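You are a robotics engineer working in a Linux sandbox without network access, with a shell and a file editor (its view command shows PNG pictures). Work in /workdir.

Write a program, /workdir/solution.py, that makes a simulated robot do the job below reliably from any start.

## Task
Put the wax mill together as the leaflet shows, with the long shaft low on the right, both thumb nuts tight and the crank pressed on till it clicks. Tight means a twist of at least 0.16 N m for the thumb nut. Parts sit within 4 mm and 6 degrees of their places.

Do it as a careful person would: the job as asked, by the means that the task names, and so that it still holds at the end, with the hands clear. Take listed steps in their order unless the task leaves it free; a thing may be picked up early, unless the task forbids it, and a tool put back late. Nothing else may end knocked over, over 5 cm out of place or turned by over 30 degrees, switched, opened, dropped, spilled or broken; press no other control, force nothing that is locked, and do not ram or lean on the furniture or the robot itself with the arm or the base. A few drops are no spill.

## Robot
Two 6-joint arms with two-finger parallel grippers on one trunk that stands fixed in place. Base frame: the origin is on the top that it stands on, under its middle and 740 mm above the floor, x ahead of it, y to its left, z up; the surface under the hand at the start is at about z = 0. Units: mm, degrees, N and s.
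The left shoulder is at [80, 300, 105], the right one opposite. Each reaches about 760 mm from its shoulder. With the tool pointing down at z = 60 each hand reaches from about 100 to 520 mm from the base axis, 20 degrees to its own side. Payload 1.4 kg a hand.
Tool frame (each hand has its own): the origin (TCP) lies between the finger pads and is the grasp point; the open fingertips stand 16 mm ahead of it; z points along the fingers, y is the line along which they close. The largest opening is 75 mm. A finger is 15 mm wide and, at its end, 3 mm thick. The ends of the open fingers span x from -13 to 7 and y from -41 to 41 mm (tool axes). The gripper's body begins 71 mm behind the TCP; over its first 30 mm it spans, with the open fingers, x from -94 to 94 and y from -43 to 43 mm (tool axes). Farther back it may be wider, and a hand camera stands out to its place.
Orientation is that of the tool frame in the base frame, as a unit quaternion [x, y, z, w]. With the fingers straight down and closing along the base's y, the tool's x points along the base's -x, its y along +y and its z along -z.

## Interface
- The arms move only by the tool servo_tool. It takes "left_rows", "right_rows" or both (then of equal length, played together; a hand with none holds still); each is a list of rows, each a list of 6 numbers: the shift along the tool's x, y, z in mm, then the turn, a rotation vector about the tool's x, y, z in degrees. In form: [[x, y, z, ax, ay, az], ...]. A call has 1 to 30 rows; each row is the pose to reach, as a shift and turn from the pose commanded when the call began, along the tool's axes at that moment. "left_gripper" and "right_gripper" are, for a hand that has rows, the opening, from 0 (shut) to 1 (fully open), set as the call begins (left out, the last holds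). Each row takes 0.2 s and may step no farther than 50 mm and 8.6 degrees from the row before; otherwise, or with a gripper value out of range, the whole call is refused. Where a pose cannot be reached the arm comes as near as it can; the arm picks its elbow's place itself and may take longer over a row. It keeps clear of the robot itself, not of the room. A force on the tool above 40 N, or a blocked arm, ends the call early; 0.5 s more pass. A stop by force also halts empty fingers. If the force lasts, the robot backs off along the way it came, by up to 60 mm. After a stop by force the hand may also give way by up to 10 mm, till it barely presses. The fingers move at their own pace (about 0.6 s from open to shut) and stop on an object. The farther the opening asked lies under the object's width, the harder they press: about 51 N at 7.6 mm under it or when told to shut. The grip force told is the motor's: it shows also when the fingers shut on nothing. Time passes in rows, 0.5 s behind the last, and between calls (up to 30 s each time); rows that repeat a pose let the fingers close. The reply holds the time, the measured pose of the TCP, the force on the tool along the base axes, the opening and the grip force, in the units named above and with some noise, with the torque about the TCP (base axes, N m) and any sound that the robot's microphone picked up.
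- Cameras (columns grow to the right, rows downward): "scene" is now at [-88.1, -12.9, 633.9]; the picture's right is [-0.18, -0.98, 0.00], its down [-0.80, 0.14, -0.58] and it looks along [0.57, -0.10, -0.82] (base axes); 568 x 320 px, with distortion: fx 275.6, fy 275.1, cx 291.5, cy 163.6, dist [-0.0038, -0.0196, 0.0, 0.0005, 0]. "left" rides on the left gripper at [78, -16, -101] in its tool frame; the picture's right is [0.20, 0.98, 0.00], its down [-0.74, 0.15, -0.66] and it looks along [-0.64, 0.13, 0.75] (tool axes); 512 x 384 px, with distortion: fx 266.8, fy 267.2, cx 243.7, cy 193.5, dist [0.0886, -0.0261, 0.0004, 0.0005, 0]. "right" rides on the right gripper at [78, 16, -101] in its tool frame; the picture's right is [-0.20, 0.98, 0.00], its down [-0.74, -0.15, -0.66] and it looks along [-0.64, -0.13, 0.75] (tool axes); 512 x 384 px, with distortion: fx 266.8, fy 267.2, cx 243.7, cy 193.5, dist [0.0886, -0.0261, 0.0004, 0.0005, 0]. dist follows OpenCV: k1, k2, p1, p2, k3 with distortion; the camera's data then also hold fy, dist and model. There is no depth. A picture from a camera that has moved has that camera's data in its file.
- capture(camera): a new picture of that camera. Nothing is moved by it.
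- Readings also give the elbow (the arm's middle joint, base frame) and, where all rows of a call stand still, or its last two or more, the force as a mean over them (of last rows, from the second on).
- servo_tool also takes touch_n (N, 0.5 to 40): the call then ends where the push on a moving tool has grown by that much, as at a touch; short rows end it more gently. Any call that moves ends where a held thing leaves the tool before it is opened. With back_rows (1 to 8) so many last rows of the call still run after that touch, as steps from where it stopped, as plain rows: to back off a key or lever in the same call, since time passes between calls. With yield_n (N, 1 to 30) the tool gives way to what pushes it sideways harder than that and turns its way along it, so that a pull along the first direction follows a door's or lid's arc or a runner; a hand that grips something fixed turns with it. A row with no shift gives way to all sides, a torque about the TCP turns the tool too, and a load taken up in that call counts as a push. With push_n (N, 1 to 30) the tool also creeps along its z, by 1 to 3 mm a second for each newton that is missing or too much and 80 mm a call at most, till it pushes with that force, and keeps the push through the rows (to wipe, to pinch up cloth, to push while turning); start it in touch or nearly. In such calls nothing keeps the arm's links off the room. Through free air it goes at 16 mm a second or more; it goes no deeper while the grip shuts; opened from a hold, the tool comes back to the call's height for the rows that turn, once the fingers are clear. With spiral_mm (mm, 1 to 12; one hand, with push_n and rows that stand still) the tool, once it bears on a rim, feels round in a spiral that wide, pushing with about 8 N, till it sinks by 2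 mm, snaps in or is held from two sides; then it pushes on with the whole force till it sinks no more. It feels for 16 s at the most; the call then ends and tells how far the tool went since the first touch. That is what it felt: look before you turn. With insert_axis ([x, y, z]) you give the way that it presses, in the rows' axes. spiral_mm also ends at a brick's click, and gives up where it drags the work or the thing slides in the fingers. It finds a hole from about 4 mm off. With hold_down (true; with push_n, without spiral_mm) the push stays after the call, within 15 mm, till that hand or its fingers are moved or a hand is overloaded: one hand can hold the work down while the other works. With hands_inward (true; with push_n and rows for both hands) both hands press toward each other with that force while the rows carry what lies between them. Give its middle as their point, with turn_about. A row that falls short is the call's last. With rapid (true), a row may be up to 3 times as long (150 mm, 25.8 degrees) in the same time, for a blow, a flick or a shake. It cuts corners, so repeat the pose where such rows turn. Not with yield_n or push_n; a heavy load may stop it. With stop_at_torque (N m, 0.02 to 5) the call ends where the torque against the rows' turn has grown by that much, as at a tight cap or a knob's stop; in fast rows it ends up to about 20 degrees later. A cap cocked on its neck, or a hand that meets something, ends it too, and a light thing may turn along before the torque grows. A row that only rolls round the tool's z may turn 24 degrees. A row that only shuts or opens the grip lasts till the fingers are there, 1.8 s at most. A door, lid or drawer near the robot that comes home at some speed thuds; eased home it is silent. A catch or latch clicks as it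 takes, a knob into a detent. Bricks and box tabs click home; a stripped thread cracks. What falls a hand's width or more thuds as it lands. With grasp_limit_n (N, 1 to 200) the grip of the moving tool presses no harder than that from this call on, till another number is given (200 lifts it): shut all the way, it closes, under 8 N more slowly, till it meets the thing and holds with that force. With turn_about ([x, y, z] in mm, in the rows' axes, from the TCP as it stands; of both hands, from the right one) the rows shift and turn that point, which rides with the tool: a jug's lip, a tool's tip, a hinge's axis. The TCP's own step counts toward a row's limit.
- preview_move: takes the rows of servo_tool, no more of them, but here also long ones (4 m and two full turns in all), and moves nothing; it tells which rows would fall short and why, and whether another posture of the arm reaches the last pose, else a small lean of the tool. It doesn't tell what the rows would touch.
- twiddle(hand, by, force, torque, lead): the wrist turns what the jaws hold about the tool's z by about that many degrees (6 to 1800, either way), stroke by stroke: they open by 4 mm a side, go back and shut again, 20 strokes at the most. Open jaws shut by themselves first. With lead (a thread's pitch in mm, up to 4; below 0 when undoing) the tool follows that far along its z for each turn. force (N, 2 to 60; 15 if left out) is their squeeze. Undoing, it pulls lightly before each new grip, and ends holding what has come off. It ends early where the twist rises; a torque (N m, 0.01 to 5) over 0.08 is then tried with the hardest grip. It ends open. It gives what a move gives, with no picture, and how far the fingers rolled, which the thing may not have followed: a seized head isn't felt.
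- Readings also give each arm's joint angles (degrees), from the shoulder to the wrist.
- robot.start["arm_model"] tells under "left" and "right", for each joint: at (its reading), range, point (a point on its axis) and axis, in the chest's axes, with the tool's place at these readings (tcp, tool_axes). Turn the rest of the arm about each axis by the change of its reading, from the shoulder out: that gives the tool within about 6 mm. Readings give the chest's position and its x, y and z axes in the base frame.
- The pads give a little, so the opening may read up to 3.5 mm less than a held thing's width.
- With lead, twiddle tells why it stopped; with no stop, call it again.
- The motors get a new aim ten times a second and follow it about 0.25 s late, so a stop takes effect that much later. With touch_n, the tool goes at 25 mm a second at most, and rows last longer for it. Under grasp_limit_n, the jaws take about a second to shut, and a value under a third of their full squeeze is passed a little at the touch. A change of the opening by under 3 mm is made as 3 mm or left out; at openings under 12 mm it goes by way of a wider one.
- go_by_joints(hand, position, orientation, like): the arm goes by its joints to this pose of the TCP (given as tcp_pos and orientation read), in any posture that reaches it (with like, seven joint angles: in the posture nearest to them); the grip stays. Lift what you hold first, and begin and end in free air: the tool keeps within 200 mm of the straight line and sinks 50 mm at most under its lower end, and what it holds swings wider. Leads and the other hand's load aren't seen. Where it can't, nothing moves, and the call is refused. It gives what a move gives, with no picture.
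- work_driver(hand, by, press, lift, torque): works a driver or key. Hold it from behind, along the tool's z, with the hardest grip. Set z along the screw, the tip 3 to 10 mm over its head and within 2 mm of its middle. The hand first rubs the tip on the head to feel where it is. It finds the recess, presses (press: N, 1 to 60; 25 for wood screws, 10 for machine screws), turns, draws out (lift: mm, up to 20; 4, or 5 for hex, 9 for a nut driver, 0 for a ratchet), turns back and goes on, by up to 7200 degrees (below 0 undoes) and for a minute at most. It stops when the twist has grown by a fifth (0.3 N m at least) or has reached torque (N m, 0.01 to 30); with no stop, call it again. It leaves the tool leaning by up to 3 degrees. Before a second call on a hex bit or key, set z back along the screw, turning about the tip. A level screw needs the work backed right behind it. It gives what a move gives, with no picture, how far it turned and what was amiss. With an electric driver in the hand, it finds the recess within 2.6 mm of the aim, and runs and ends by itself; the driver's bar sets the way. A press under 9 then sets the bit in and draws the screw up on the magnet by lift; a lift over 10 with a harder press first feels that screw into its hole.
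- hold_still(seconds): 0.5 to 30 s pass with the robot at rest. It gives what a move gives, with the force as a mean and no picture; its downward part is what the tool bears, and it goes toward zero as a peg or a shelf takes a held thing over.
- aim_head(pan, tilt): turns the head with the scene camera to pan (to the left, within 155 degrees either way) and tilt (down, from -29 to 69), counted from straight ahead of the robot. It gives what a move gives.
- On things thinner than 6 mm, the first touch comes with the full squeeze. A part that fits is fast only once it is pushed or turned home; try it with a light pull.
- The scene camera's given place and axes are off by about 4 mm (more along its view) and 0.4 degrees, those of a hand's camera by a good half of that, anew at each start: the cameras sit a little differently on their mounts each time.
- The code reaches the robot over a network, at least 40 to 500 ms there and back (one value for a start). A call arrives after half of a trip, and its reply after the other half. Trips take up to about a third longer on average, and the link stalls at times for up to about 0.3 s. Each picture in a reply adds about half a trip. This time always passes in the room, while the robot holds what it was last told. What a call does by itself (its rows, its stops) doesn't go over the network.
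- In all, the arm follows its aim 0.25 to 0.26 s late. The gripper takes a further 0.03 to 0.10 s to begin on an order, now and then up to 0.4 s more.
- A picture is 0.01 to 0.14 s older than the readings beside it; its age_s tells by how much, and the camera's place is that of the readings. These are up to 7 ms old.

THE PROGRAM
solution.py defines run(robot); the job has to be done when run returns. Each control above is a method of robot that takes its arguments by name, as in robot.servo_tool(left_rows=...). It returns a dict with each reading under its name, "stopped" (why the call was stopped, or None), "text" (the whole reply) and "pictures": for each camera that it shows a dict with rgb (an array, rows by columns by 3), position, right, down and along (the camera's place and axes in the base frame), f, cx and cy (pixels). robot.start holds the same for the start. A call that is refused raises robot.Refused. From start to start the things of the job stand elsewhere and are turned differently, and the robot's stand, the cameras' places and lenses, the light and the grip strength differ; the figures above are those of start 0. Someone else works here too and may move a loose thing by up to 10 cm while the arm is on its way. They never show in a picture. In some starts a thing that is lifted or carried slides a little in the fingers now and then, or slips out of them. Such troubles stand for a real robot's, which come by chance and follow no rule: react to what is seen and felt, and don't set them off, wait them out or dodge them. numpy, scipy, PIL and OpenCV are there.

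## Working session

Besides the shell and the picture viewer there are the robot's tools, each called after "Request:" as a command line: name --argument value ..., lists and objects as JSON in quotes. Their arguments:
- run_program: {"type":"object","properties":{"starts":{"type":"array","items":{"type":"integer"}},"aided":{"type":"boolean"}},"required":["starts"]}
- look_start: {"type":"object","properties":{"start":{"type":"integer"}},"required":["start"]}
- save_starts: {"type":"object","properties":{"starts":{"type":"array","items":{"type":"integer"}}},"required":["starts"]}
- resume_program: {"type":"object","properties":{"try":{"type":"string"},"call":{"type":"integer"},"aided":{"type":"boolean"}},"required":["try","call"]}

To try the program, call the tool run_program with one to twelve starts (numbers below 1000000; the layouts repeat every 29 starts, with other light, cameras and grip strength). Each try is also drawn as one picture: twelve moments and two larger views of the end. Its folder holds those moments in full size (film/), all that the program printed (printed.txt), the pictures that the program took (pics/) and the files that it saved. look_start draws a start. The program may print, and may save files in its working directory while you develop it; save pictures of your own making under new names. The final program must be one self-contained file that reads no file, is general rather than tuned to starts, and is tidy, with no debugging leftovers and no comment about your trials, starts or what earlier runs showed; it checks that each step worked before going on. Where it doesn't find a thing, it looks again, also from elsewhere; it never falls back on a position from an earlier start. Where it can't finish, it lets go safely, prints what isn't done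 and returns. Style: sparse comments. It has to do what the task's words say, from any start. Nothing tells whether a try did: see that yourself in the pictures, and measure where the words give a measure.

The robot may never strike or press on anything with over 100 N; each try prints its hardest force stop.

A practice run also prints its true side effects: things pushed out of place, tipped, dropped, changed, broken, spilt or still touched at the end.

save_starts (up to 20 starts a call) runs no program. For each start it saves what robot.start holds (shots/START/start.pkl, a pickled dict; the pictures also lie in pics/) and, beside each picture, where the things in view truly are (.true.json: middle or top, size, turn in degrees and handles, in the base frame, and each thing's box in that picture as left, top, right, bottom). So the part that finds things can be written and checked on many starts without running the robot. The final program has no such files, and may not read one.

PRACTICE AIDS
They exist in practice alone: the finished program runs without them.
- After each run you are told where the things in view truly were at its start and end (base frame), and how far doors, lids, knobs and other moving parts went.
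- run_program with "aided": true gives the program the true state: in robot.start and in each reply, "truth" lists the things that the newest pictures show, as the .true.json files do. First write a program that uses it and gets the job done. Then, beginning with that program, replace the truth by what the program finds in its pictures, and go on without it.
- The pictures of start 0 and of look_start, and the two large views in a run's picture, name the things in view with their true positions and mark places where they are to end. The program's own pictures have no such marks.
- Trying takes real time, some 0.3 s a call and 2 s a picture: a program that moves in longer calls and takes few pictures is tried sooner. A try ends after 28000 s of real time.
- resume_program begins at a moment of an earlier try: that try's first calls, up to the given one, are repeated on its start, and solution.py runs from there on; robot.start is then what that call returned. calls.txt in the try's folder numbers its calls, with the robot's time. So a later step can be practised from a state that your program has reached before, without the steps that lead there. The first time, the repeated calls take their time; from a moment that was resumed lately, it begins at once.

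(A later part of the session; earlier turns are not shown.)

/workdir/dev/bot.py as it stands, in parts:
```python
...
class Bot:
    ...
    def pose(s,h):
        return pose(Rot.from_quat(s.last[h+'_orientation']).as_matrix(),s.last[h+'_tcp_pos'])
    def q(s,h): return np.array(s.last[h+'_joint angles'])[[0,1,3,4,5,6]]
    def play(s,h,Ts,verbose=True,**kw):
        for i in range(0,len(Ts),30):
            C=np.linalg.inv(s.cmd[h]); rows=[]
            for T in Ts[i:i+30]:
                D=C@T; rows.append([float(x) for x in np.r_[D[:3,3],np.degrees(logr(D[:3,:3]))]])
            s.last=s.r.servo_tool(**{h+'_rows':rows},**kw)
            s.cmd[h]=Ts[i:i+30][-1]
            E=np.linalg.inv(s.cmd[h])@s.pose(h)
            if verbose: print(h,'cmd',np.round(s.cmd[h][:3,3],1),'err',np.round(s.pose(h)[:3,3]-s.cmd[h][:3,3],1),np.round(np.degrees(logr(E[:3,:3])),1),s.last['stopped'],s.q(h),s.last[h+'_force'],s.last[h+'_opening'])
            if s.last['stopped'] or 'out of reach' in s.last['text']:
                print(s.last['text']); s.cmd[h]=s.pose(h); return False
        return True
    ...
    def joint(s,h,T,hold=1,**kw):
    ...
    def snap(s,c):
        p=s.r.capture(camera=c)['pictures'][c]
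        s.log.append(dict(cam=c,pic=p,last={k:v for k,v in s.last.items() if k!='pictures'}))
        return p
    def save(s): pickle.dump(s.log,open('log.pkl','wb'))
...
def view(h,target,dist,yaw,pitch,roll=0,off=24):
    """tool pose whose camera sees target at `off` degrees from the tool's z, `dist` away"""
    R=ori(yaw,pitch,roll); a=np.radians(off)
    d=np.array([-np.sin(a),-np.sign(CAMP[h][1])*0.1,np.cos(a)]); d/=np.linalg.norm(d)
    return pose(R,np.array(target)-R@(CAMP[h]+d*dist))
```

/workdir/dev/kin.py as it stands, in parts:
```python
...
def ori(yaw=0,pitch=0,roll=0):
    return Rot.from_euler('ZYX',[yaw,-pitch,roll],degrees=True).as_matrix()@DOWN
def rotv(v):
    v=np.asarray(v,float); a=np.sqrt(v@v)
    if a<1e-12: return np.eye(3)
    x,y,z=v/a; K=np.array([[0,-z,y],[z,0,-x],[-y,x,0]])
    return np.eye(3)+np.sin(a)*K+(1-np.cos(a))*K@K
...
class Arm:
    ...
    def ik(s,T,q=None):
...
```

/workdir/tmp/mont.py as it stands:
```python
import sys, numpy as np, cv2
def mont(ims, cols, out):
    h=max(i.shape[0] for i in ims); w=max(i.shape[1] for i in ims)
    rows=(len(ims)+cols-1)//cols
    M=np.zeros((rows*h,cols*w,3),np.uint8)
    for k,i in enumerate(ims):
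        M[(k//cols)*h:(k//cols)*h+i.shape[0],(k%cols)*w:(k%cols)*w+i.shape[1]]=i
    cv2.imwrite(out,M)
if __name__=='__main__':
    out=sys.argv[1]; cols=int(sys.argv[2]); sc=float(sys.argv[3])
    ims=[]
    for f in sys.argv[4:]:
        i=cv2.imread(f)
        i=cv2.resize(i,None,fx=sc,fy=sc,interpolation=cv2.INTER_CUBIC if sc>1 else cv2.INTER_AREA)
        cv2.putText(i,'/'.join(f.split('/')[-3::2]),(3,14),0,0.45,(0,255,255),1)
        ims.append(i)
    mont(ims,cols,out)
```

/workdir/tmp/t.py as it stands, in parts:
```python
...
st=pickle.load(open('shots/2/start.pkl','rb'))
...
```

Request:
run_program --starts '[2]'

```text
start 2: the program ran to its end; ended at 57 s after 48 calls; force stops 0; side effects: none; picture: runs/005_start2/film.png
truly, at the start (base frame, mm): copper trough middle [484.0, 143.0, 23.0], turned 6.0 degrees; long shaft roller middle [268.0, 325.0, 30.0], turned 90.0 degrees; short shaft roller middle [358.0, 340.0, 30.0], turned -90.0 degrees; bearing block middle [163.0, -45.0, 15.0], turned 34.0 degrees; bridge plate middle [440.0, -223.0, 14.0], turned 84.0 degrees; feed board middle [207.0, 85.0, 6.0], turned -114.0 degrees; thumb nut middle [159.0, -271.0, 9.0], turned 71.0 degrees; mill crank middle [276.0, -176.0, 13.0], turned 24.0 degrees; leaflet middle [631.0, -143.0, 133.0], turned -89.0 degrees
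truly, at the end (base frame, mm): copper trough middle [484.0, 143.0, 23.0], turned 6.0 degrees; long shaft roller middle [268.0, 325.0, 30.0], turned 90.0 degrees; short shaft roller middle [358.0, 340.0, 30.0], turned -90.0 degrees; bearing block middle [461.0, -35.0, 15.0], turned 8.0 degrees; bearing block middle [163.0, -45.0, 15.0], turned 34.0 degrees; bridge plate middle [440.0, -223.0, 14.0], turned 84.0 degrees; feed board middle [207.0, 85.0, 6.0], turned -114.0 degrees; thumb nut middle [159.0, -271.0, 9.0], turned 71.0 degrees; thumb nut middle [233.0, -442.0, 9.0], turned 106.0 degrees; mill crank middle [276.0, -176.0, 13.0], turned 24.0 degrees; leaflet middle [631.0, -143.0, 133.0], turned -89.0 degrees
 cmd [327.1 -54.4 200.7] err [-0.2 -0.9 -1. ] [-0.1  0.2  0.1] None [ 38.7  13.7  71.9  78.3  70.7 -48.5] [-2.7, -1.7, -2.2] 75.0
right cmd [316.  -55.7 216.4] err [ 0.8  0.7 -0.1] [-0.2 -0.2 -0. ] None [ 42.3  14.2  66.9  80.9  80.6 -26.2] [-1.1, -1.5, -0.8] 75.0
right cmd [336.1 -69.2 145.1] err [-0.6 -0.8  0. ] [-0.   0.2  0.2] None [ 27.6   1.7 103.8  49.7  51.3 -53.4] [2.1, 1.9, 1.2] 75.0
right cmd [336.1 -91.4 117.9] err [-0.2  0.9 -0.1] [-0.2  0.5  0.3] None [ 17.7  -1.6 119.9  34.6  34.6 -57.7] [2.2, 0.1, -0.2] 75.0
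unreachable [377. -90. 153.] 0.13150015723095976 [ 20.51724635  25.18396475  71.41778939  87.86849984  45.1750151
 -96.32659182]
right cmd [ 430. -300.  250.] err [ 1.2 -0.4 -0.3] [-0.1 -0.2 -0.2] None [ 0.   4.1 75.5 65.3 90.  -0.2] [-2.6, -0.1, -2.4] 75.0
left cmd [257.5 126.9 207.2] err [-1.2  2.5  2.3] [-0.  -0.1 -0.2] None [ 39.8 -12.9  97.3  70.9  85.7  -9.1] [2.3, -0.2, 2.1] 75.0
left cmd [237.5  73.6 200.7] err [-1.   1.3  0.5] [ 0.2 -0.1  0.1] None [ 55.4  -6.1  93.2  71.9 104.2  32.7] [-0.5, 1.4, -1.0] 75.0
left cmd [231.5  39.2 170.4] err [-0.7  1.2 -0.1] [ 0.2 -0.   0.3] None [ 66.7  -1.6  97.6  68.4 121.7  62. ] [0.9, -2.8, 2.4] 75.0
left cmd [209.3  39.1 138.9] err [-0.6 -1.   0.3] [0.1 0.2 0.3] None [ 79.2  -4.6 111.9  60.1 138.6  73.1] [-1.0, -1.7, 0.7] 75.0
left cmd [230.1 102.  136.1] err [-0.4  0.4 -0.7] [-0.2  0.4  0.1] None [ 60.6 -35.5 137.2  33.  113.1  21. ] [0.0, -1.2, -0.9] 75.0
left cmd [270.9 150.  136.1] err [ 0.8  1.3 -0.6] [-0.2  0.2  0. ] None [ 21.3 -34.3 136.4  34.9  61.6 -27.2] [-1.3, 0.5, -1.5] 75.0
left cmd [330.1 165.  146.5] err [-0.   0.  -0.7] [-0.3 -0.   0. ] None [ 10.3  -2.6 106.7  65.4  46.  -75.4] [-2.3, -0.7, -1.0] 75.0
left cmd [327.1 154.4 200.8] err [-2.6 -1.   0.5] [0.  0.  0.1] None [ 23.7   3.1  83.4  82.9  67.2 -64.3] [4.1, -1.5, 2.3] 75.0
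left cmd [316.  155.7 216.4] err [-0.7  0.3  0.1] [ 0.3 -0.   0.1] None [ 27.2   1.7  81.   82.5  76.3 -41.1] [2.5, -0.8, 0.6] 75.0
left cmd [336.1 169.2 145.1] err [ 0.1  0.2 -1.8] [-0.2  0.5 -0.4] None [  9.3  -1.  105.5  66.2  46.2 -76.5] [1.7, -0.8, 1.3] 75.0
left cmd [336.1 191.5 117.9] err [-0.5  0.7 -2.1] [-0.2  0.2 -0.1] None [ -2.9   3.4 113.5  67.6  30.3 -95.2] [-0.8, -1.5, 0.6] 75.0
unreachable [377. 190. 153.] -12.69354412027144 [   5.19739347   23.90832856   74.11288483  100.69354412   48.29991142
 -116.98778177]
left cmd [430. 300. 250.] err [ 0.8 -1.   0.9] [ 0.  -0.2  0.1] None [ 0.2  4.1 75.2 65.6 90.1  0. ] [-1.7, 0.6, -1.8] 75.0
```

```bash
cd /workdir; cat > tmp/m.py <<'E'
import sys; sys.path.insert(0,'/workdir/tmp')
from mont import *
import pickle
# m.py run cols scale idx...
run=sys.argv[1]; cols=int(sys.argv[2]); sc=float(sys.argv[3])
L=pickle.load(open(run+'/log.pkl','rb'))
idx=eval(sys.argv[4]) if len(sys.argv)>4 else range(len(L))
ims=[]
for i in idx:
    im=L[i]['pic']['rgb'][:,:,::-1]
    if L[i]['cam']!='scene': im=im[::-1,::-1]
    im=(255*(im/255.)**0.75).astype(np.uint8)
    im=cv2.resize(im,None,fx=sc,fy=sc,interpolation=cv2.INTER_CUBIC if sc>1 else cv2.INTER_AREA)
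    cv2.putText(im,str(i),(3,16),0,0.6,(0,255,255),1); ims.append(im)
mont(ims,cols,'/workdir/tmp/a.png')
E
python3 tmp/m.py runs/005_start2 4 1 "range(11)"
```

```text
(no output)
```

View /workdir/tmp/a.png

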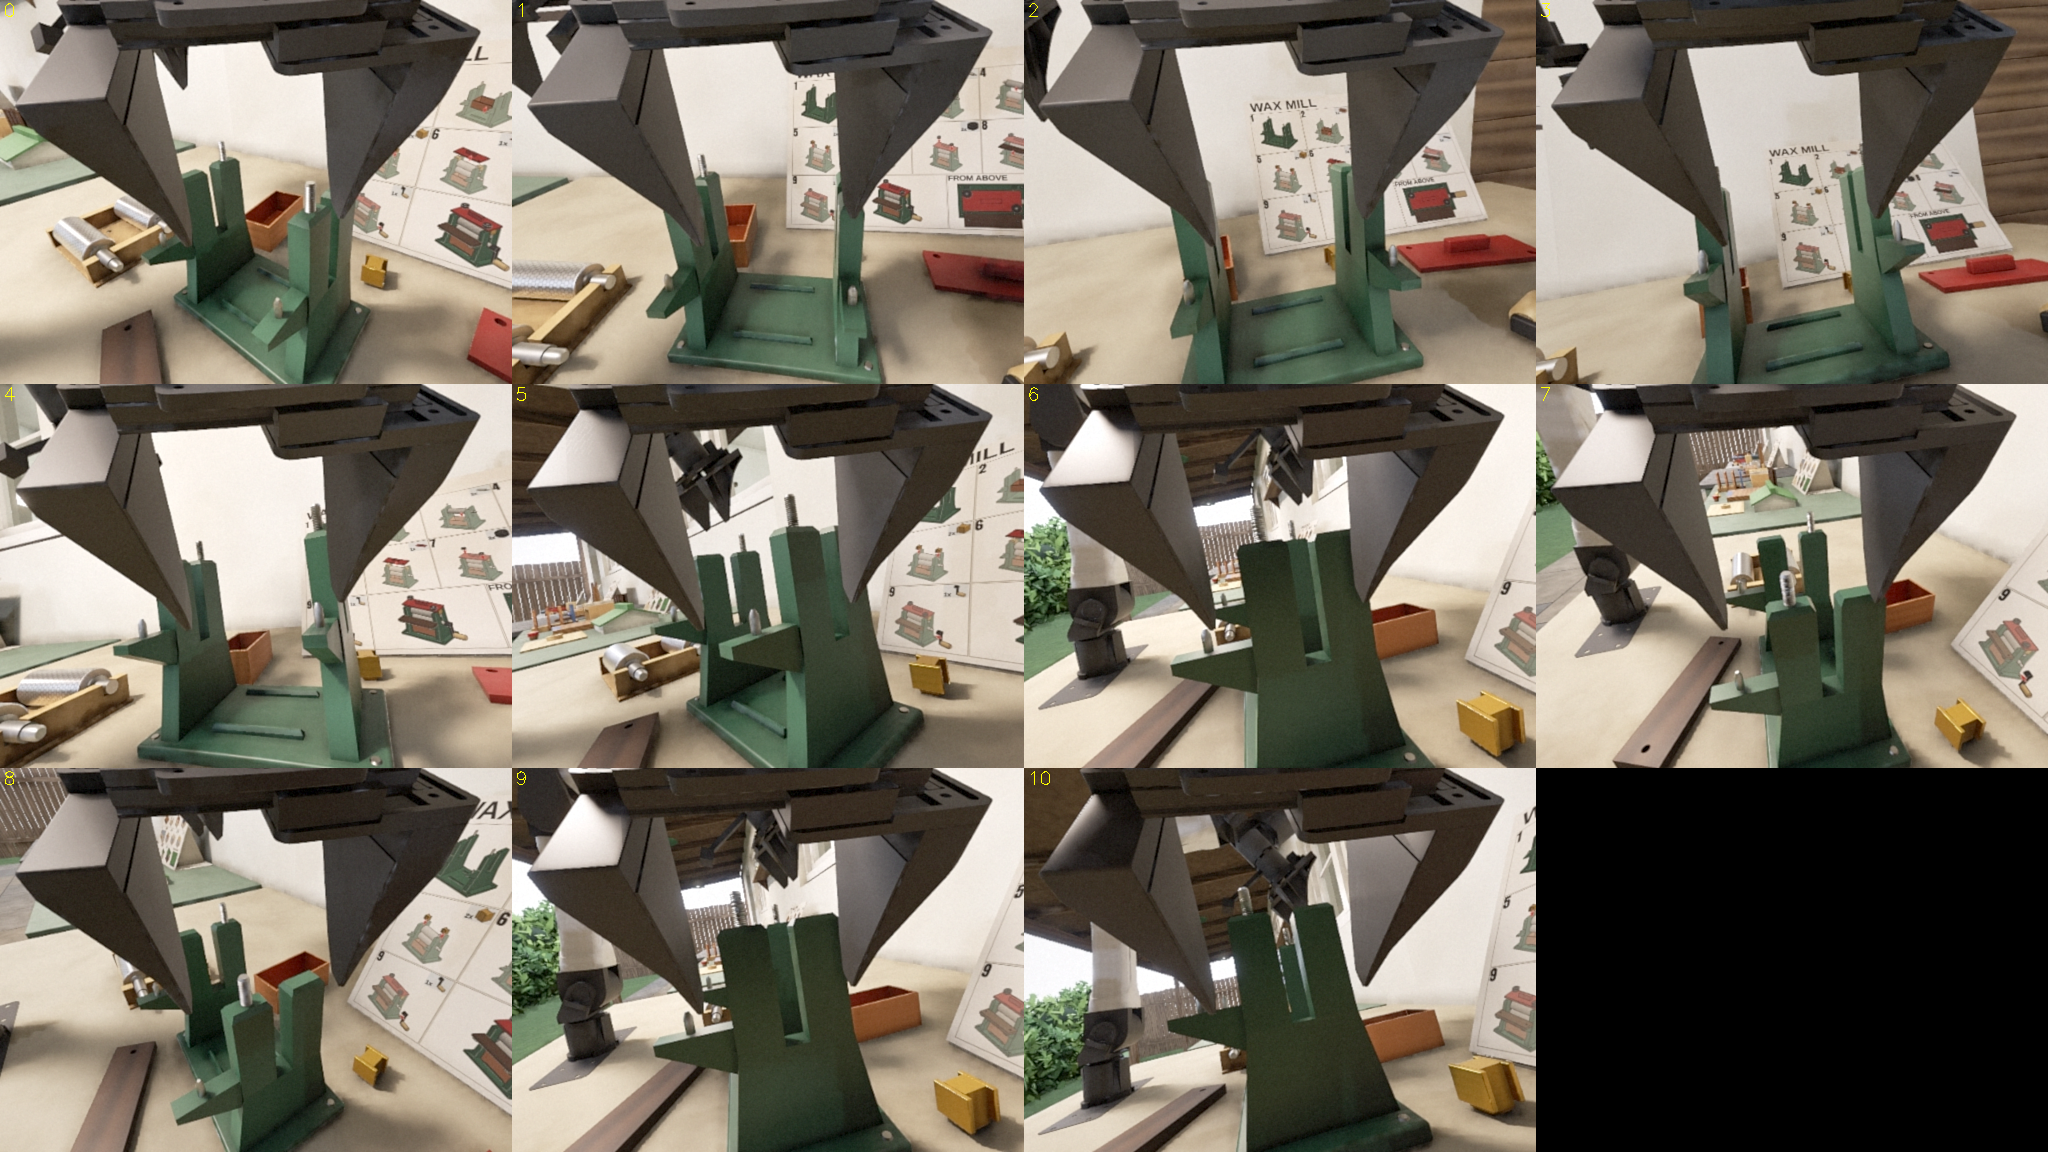

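```bash
cd /workdir; python3 tmp/m.py runs/005_start2 4 1 "range(11,22)"; cat > solution.py <<'E'
import sys; sys.path.insert(0,'/workdir/dev')
from bot import *
def run(robot):
    b=Bot(robot)
    def look(h,tg,views):
        for yaw,p,d in views:
            if b.joint(h,view(h,tg,d,yaw,p)): b.snap(h)
    h='right'
    look(h,(276,-176,13),[(30,10,190),(30,25,170),(90,25,170),(120,10,180),(90,45,170),(-30,20,170),(-60,15,180)])
    look(h,(159,-271,9),[(0,-10,170),(30,10,170)])
    look(h,(163,-45,15),[(60,10,175),(34,30,170),(124,30,170),(80,45,170)])
    b.joint(h,pose(ori(0,20),[330,-250,150]))
    look(h,(440,-223,14),[(0,10,200),(0,30,170),(-6,50,170),(84,20,220)])
    b.joint(h,pose(ori(0,35),[430,-300,250]))
    h='left'
    look(h,(484,143,23),[(-20,20,220),(-84,15,200),(-50,30,200)])
    b.joint(h,pose(ori(0,20),[380,300,180]))
    look(h,(310,325,30),[(0,0,230),(0,20,230),(-90,10,230),(90,10,230)])
    look(h,(268,245,30),[(0,10,170),(0,30,170),(60,30,170)])
    look(h,(207,85,6),[(-24,10,200),(-60,15,200),(-24,35,180)])
    b.save()
E
cat > dev/fake.py <<'E'
import sys,pickle; sys.path.insert(0,'/workdir/dev')
from kin import *
class Fake:
    class Refused(Exception): pass
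    def __init__(s,n):
        s.start=pickle.load(open(f'/workdir/shots/{n}/start.pkl','rb')); s.st=dict(s.start)
        s.arm={h:Arm(s.start,h) for h in('left','right')}
        s.T={h:pose(Rot.from_quat(s.st[h+'_orientation']).as_matrix(),s.st[h+'_tcp_pos']) for h in s.arm}
    def servo_tool(s,**k):
        s.st=dict(s.st)
        for h in s.arm:
            if h+'_rows' in k:
                r=np.array(k[h+'_rows'][-1]); s.T[h]=s.T[h]@pose(rotv(np.radians(r[3:])),r[:3])
                q,m=s.arm[h].ik(s.T[h]); s.st[h+'_joint angles']=list(np.insert(q,2,0).round(1)); s.st[h+'_tcp_pos']=s.T[h][:3,3]; s.st[h+'_orientation']=Rot.from_matrix(s.T[h][:3,:3]).as_quat()
        return s.st
    def capture(s,camera): return s.st
    def __getattr__(s,n): return lambda **k:s.st
if __name__=='__main__':
    import os; sys.path.insert(0,'/workdir'); os.chdir('/workdir/tmp'); import solution; solution.run(Fake(int(sys.argv[1])))
E
python3 dev/fake.py 2
```

```text
right cmd [ 264.7 -179.2   83.8] err [0. 0. 0.] [ 0. -0.  0.] None [ 30.6  -6.6 119.3  57.3  90.1   0.6] [0.9, 0.1, -0.6] 75.0
right cmd [ 263.1 -182.4   65.4] err [ 0. -0.  0.] [ 0. -0.  0.] None [ 3.010e+01 -2.100e+01  1.361e+02  3.990e+01  9.010e+01  1.000e-01] [0.9, 0.1, -0.6] 75.0
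right cmd [ 275.1 -190.3   65.4] err [ 0. -0. -0.] [-0. -0. -0.] None [ 20.3 -10.6 127.4  54.1  66.6 -67.8] [0.9, 0.1, -0.6] 75.0
right cmd [ 277.2 -182.    75.6] err [-0. -0. -0.] [ 0. -0. -0.] None [ 31.9  -4.6 119.1  65.1  80.  -88.1] [0.9, 0.1, -0.6] 75.0
right cmd [ 275.1 -207.3   57.4] err [-0.  0. -0.] [ 0. -0. -0.] None [  1.6  -9.7 133.2  54.9  45.  -87.7] [0.9, 0.1, -0.6] 75.0
right cmd [ 268.1 -170.4   66.5] err [-0.  0. -0.] [-0. -0. -0.] None [ 35.3  -8.6 124.9  55.  108.1  63.9] [0.9, 0.1, -0.6] 75.0
right cmd [ 272.  -165.3   74.8] err [-0. -0. -0.] [-0. -0. -0.] None [ 32.6  -3.4 118.1  66.  105.   92.7] [0.9, 0.1, -0.6] 75.0
right cmd [ 177.3 -270.1   60.1] err [-0.  0. -0.] [ 0. -0. -0.] None [  9.  -12.5 133.2  69.2  88.4   8.9] [0.9, 0.1, -0.6] 75.0
right cmd [ 158.3 -270.3   63.3] err [-0. -0. -0.] [ 0. -0. -0.] None [ 18.5 -39.6 143.5  66.3  88.  -11.4] [0.9, 0.1, -0.6] 75.0
right cmd [160.3 -46.9  73.4] err [-0. -0. -0.] [0. 0. 0.] None [ 68.    1.4 114.   54.6  91.4   7.9] [0.9, 0.1, -0.6] 75.0
right cmd [146.9 -54.8  66. ] err [-0. -0. -0.] [ 0. -0.  0.] None [ 77.4 -15.  132.5  39.7 110.1  39.3] [0.9, 0.1, -0.6] 75.0
right cmd [172.8 -61.1  66. ] err [-0. -0. -0.] [-0.  0. -0.] None [ 55.7  -7.8 125.8  49.9  62.3 -65.4] [0.9, 0.1, -0.6] 75.0
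right cmd [156.6 -75.7  59.4] err [-0. -0. -0.] [ 0. -0.  0.] None [ 59.7 -36.1 152.7  20.1  75.8 -14.7] [0.9, 0.1, -0.6] 75.0
right cmd [ 330. -250.  150.] err [-0. -0.  0.] [ 0. -0. -0.] None [ 11.1  -8.1 106.2  62.2  93.8  10.5] [0.9, 0.1, -0.6] 75.0
right cmd [ 423.1 -219.1   93.1] err [-0. -0.  0.] [ 0. -0. -0.] None [12.1 22.5 83.8 63.8 92.1 11.9] [0.9, 0.1, -0.6] 75.0
right cmd [ 421.2 -222.1   65. ] err [-0. -0.  0.] [ 0. -0. -0.] None [ 13.9   6.  114.4  30.4  96.9  12.1] [0.9, 0.1, -0.6] 75.0
right cmd [ 405.2 -218.4   55.5] err [-0. -0. -0.] [ 0. -0. -0.] None [ 20.5  -7.1 139.4   0.9 110.   17.8] [0.9, 0.1, -0.6] 75.0
right cmd [ 429.5 -266.4  103.2] err [-0.  0. -0.] [0. 0. 0.] None [  2.8  20.3  84.4  72.1  70.2 -80.6] [0.9, 0.1, -0.6] 75.0
right cmd [ 430. -300.  250.] err [-0.  0.  0.] [ 0. -0. -0.] None [ 0.   3.9 75.6 65.5 90.   0. ] [0.9, 0.1, -0.6] 75.0
left cmd [440.4 152.6 112.2] err [0. 0. 0.] [ 0. -0.  0.] None [21.3 21.  82.4 56.6 90.4  1.2] [-0.5, 0.0, -0.5] 75.0
left cmd [477.6 166.2 100.3] err [ 0. -0.  0.] [-0. -0. -0.] None [ 17.7  37.2  59.6  77.   76.3 -65.6] [-0.5, 0.0, -0.5] 75.0
left cmd [453.4 173.4  91.5] err [ 0. -0.  0.] [-0. -0. -0.] None [ 14.2  16.3  95.2  43.4  73.  -32. ] [-0.5, 0.0, -0.5] 75.0
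left cmd [380. 300. 180.] err [0. 0. 0.] [-0. -0. -0.] None [ 0.   2.6 89.2 68.1 90.   0. ] [-0.5, 0.0, -0.5] 75.0
left cmd [294.9 318.1 138.1] err [ 0. -0.  0.] [ 0. -0. -0.] None [ -3.7   1.5 100.1  78.4  90.   -3.7] [-0.5, 0.0, -0.5] 75.0
left cmd [258.9 318.1 126.4] err [ 0. -0.  0.] [-0.  0. -0.] None [ -5.6 -25.2 123.7  61.6  88.1  -5.3] [-0.5, 0.0, -0.5] 75.0
left cmd [303.1 358.6 133.8] err [ 0. -0.  0.] [ 0. -0. -0.] None [ -10.3   -5.   106.2   80.6   80.2 -100.5] [-0.5, 0.0, -0.5] 75.0
left cmd [316.9 291.4 133.8] err [ 0. -0.  0.] [-0.  0. -0.] None [ -1.3  -3.4 104.7  78.4 100.   88.7] [-0.5, 0.0, -0.5] 75.0
left cmd [267.8 244.1  84.3] err [ 0. -0.  0.] [ 0.  0. -0.] None [ 14.2 -11.7 123.4  58.6  92.4  13.9] [-0.5, 0.0, -0.5] 75.0
left cmd [249.2 244.1  81. ] err [ 0. -0.  0.] [ 0.  0. -0.] None [ 21.3 -35.4 141.   46.1 100.4  18.6] [-0.5, 0.0, -0.5] 75.0
left cmd [259.4 228.3  81. ] err [ 0. -0.  0.] [-0.  0. -0.] None [ 32.1 -12.9 126.1  68.  120.   92.4] [-0.5, 0.0, -0.5] 75.0
left cmd [189.9  88.3  85.1] err [-0. -0.  0.] [-0.  0. -0.] None [ 56.7  -4.3 116.9  59.   95.4  32.3] [-0.5, 0.0, -0.5] 75.0
left cmd [191.7 103.6  83.3] err [-0. -0.  0.] [ 0.  0. -0.] None [ 56.2 -11.5 123.7  52.8  89.   -3.7] [-0.5, 0.0, -0.5] 75.0
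left cmd [177.3  96.1  60.3] err [-0. -0.  0.] [-0.  0. -0.] None [ 70.8 -23.9 141.   37.3 114.7  41. ] [-0.5, 0.0, -0.5] 75.0
```

View /workdir/tmp/a.png

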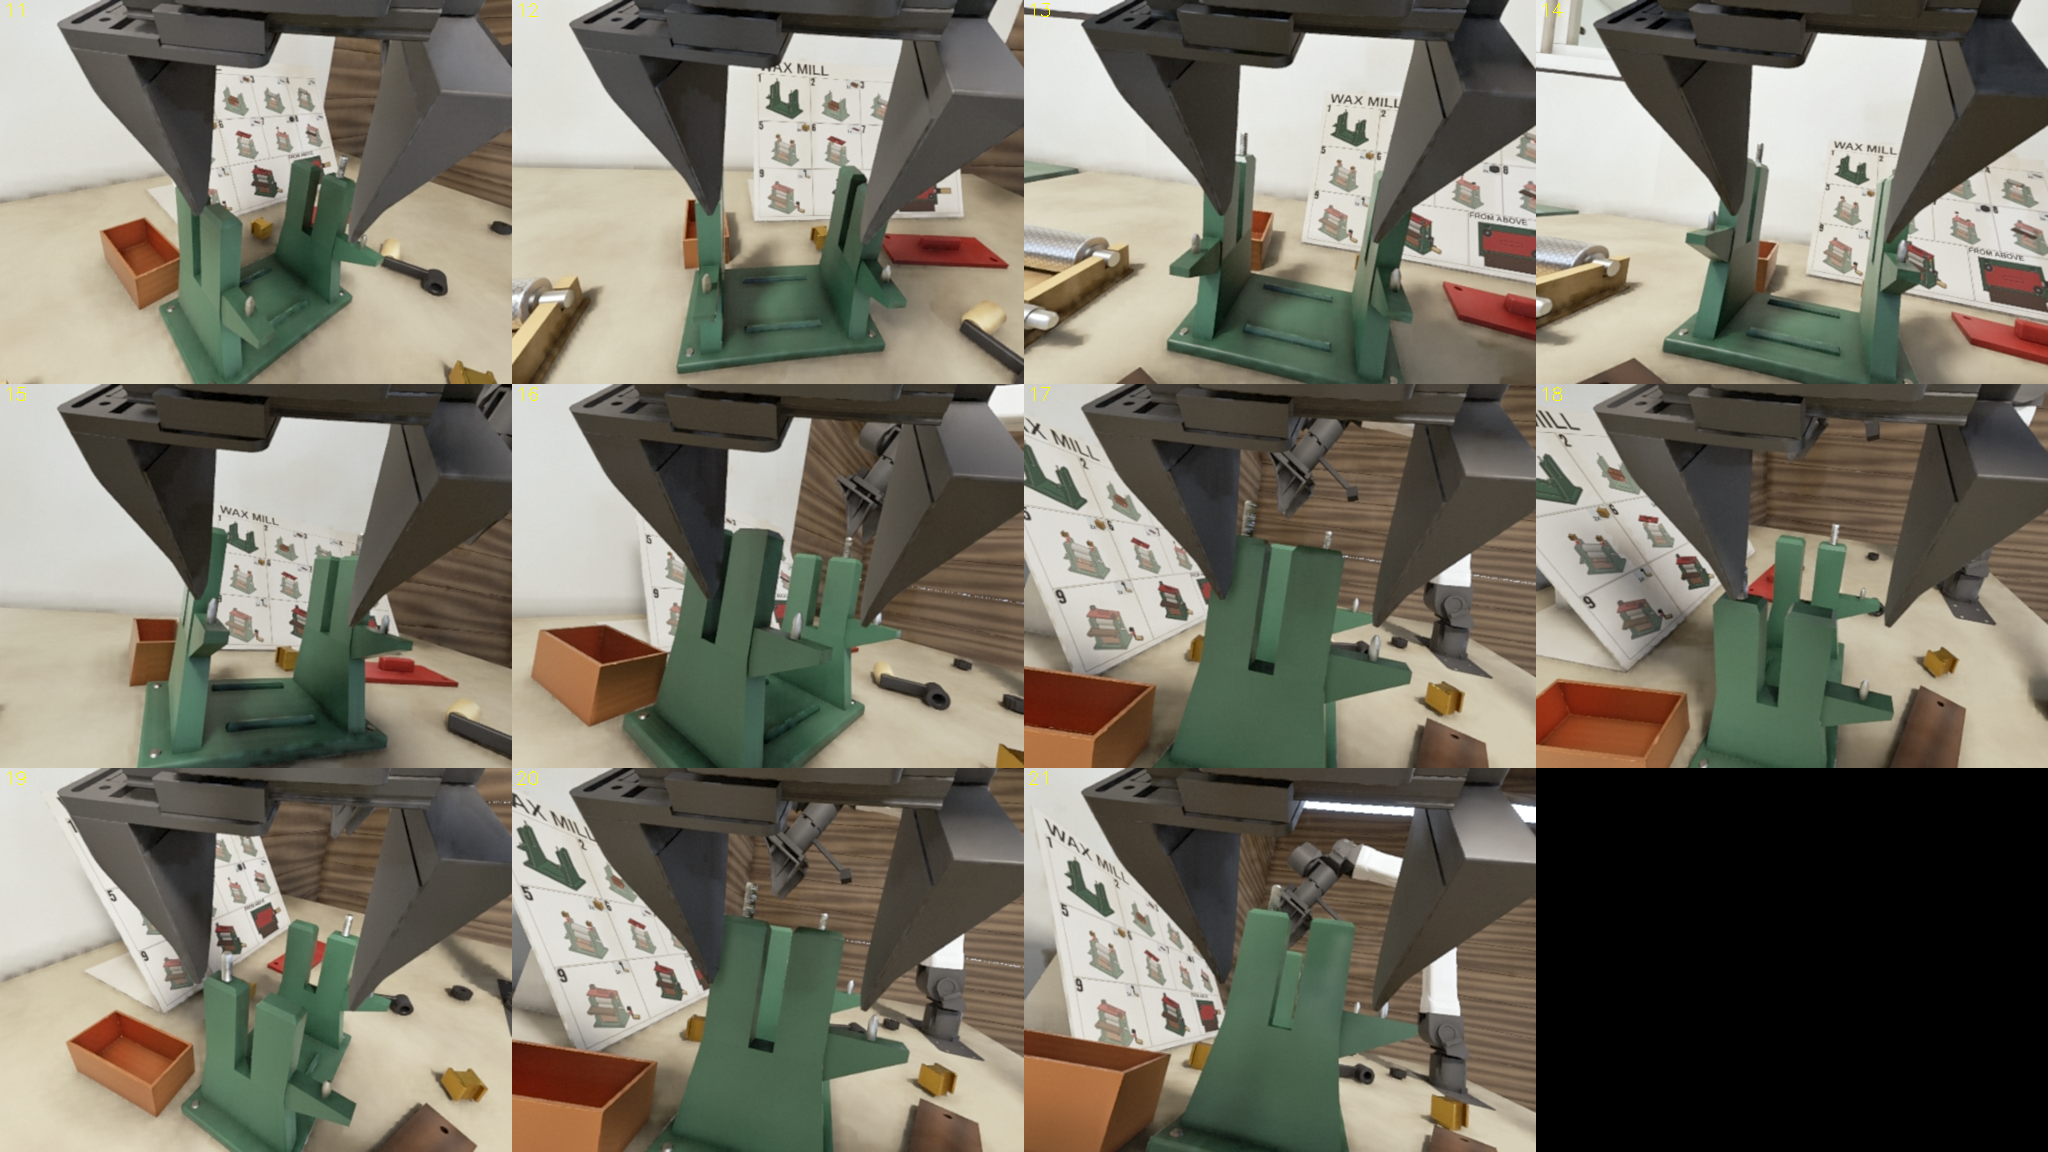

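```bash
cd /workdir; sed -i 's/verbose=True/verbose=False/' dev/bot.py
```

```text
(no output)
```

Request:
run_program --starts '[2]'

```text
start 2: the program ran to its end; ended at 91 s after 62 calls; force stops 0; side effects: none; picture: runs/006_start2/film.png
truly, at the start (base frame, mm): copper trough middle [484.0, 143.0, 23.0], turned 6.0 degrees; long shaft roller middle [268.0, 325.0, 30.0], turned 90.0 degrees; short shaft roller middle [358.0, 340.0, 30.0], turned -90.0 degrees; bearing block middle [163.0, -45.0, 15.0], turned 34.0 degrees; bridge plate middle [440.0, -223.0, 14.0], turned 84.0 degrees; feed board middle [207.0, 85.0, 6.0], turned -114.0 degrees; thumb nut middle [159.0, -271.0, 9.0], turned 71.0 degrees; mill crank middle [276.0, -176.0, 13.0], turned 24.0 degrees; leaflet middle [631.0, -143.0, 133.0], turned -89.0 degrees
truly, at the end (base frame, mm): copper trough middle [484.0, 143.0, 23.0], turned 6.0 degrees; long shaft roller middle [268.0, 325.0, 30.0], turned 90.0 degrees; short shaft roller middle [358.0, 340.0, 30.0], turned -90.0 degrees; bearing block middle [461.0, -35.0, 15.0], turned 8.0 degrees; bearing block middle [163.0, -45.0, 15.0], turned 34.0 degrees; bridge plate middle [440.0, -223.0, 14.0], turned 84.0 degrees; feed board middle [207.0, 85.0, 6.0], turned -114.0 degrees; thumb nut middle [159.0, -271.0, 9.0], turned 71.0 degrees; thumb nut middle [233.0, -442.0, 9.0], turned 106.0 degrees; mill crank middle [276.0, -176.0, 13.0], turned 24.0 degrees; leaflet middle [631.0, -143.0, 133.0], turned -89.0 degrees
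time_s: 22.5
left_tcp_pos: [398.6, 297.5, 131.3]
left_orientation: [-0.001, 1.0, -0.002, 0.001]
left_force: [-0.7, 0.2, -0.9]
left_wrist_torque: [0.0, 0.03, 0.01]
left_opening: 75.0
left_gripper_force: 0.1
left_joint angles: [0.3, 25.0, 0.0, 72.6, 82.4, 89.8, 0.4]
left_elbow: [191.0, 298.7, 344.1]
right_tcp_pos: [173.3, -269.8, 62.7]
right_orientation: [-0.052, 0.997, 0.006, -0.054]
right_force: [1.5, -0.9, 1.1]
right_wrist_torque: [0.01, -0.03, 0.01]
right_opening: 75.0
right_gripper_force: 0.1
right_joint angles: [10.9, -17.4, 0.0, 135.0, 68.5, 88.5, 4.8]
right_elbow: [1.9, -311.2, 356.8]
right hand out of reach, approached as far as the arm can: row 2 (row 2: the arm would meet the robot's body; short by 5.0 mm and 7.0 degrees)
right joints allow a turn about the tool's z of: [50.0, 0.0]
chest position: [0.3, -0.0, 105.0]
chest axes: [[1.0, 0.0, 0.0], [0.0, 1.0, 0.0], [0.0, 0.0, 1.0]]
head pan, tilt: [-5.0, 50.0]
```

```bash
cd /workdir; cat > tmp/crop.py <<'E'
import sys; sys.path.insert(0,'/workdir/tmp')
from mont import *
import pickle
# crop.py run cols scale idx x0 x1 y0 y1 (in rotated image)
run=sys.argv[1]; cols=int(sys.argv[2]); sc=float(sys.argv[3])
L=pickle.load(open(run+'/log.pkl','rb')); x0,x1,y0,y1=map(int,sys.argv[5:9])
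ims=[]
for i in eval(sys.argv[4]):
    im=L[i]['pic']['rgb'][::-1,::-1,::-1][y0:y1,x0:x1]
    im=(255*(im/255.)**0.7).astype(np.uint8)
    im=cv2.resize(im,None,fx=sc,fy=sc,interpolation=cv2.INTER_CUBIC)
    cv2.putText(im,str(i),(3,16),0,0.6,(0,255,255),1); ims.append(im)
mont(ims,cols,'/workdir/tmp/a.png')
E
python3 tmp/crop.py runs/006_start2 4 2 "range(12)" 160 390 200 384
```

```text
(no output)
```

View /workdir/tmp/a.png

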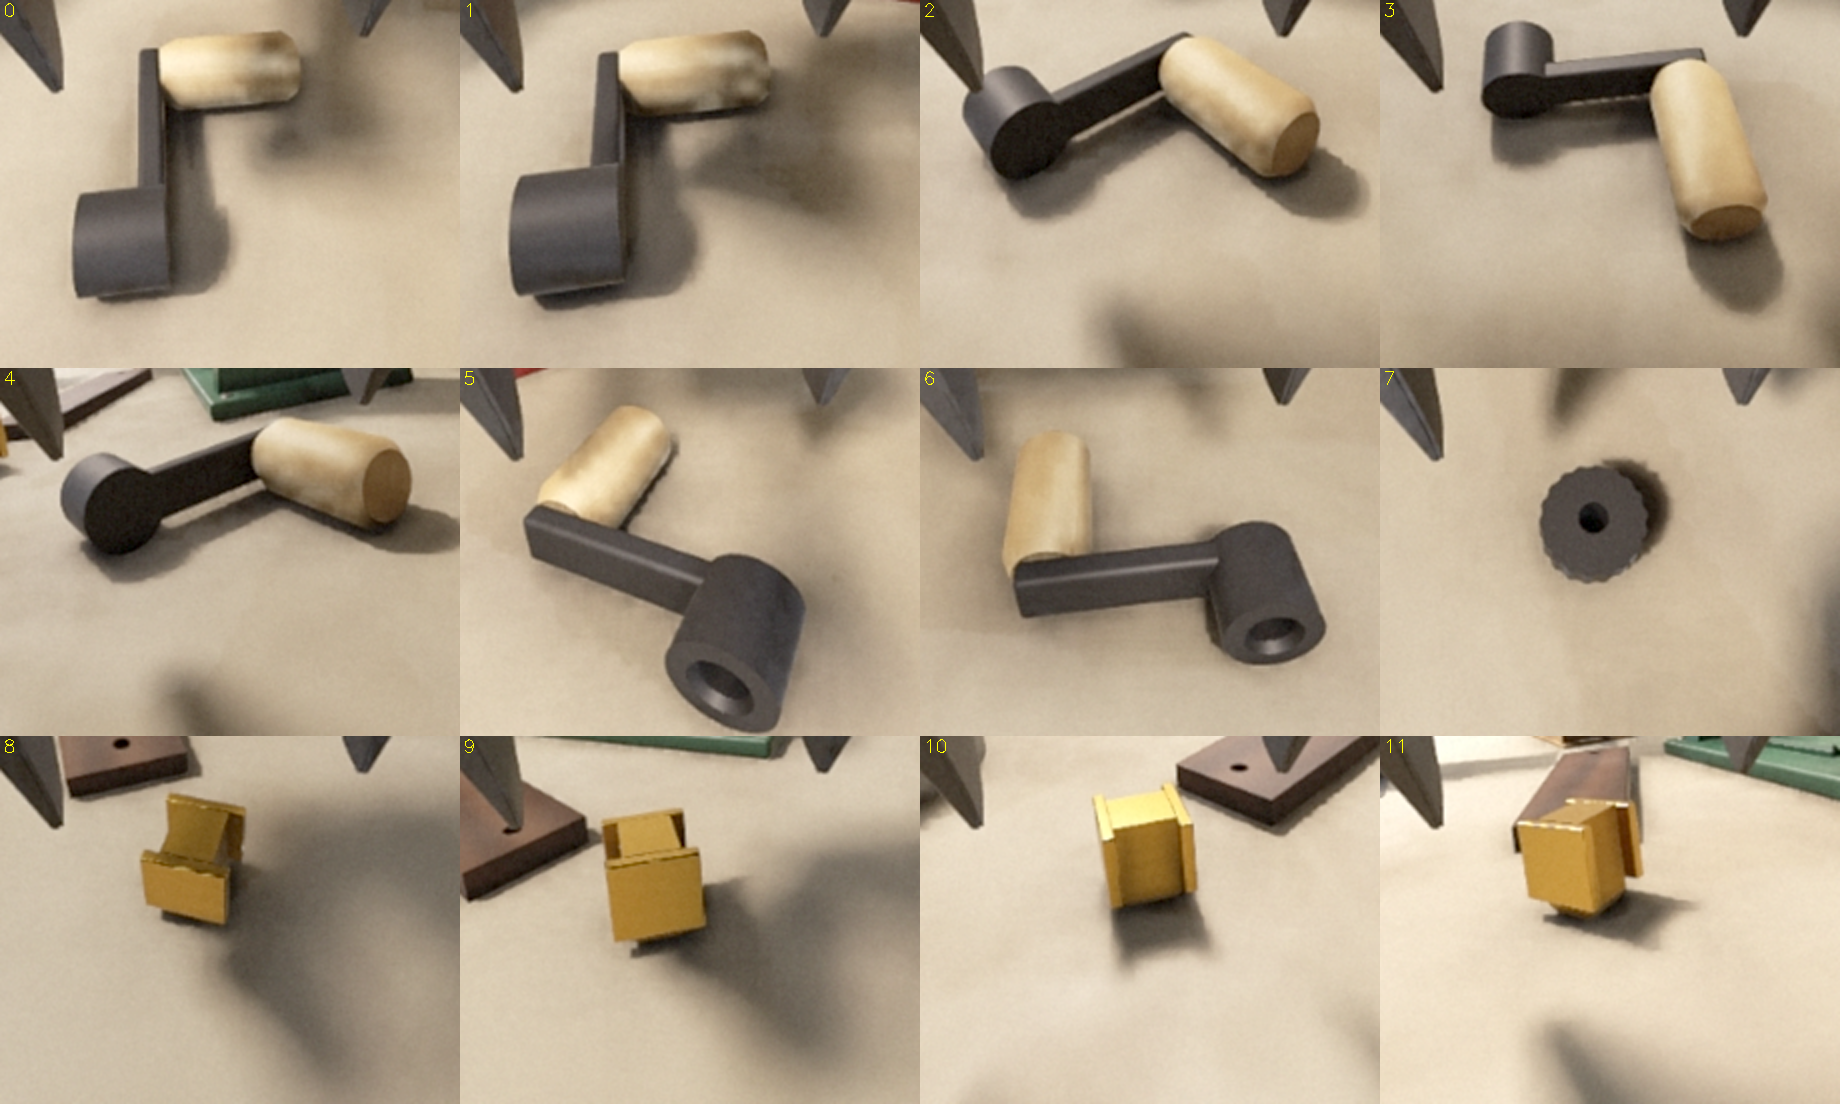

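```bash
cd /workdir; python3 tmp/crop.py runs/006_start2 4 1.25 "range(12,29)" 60 460 150 384
```

```text
(no output)
```

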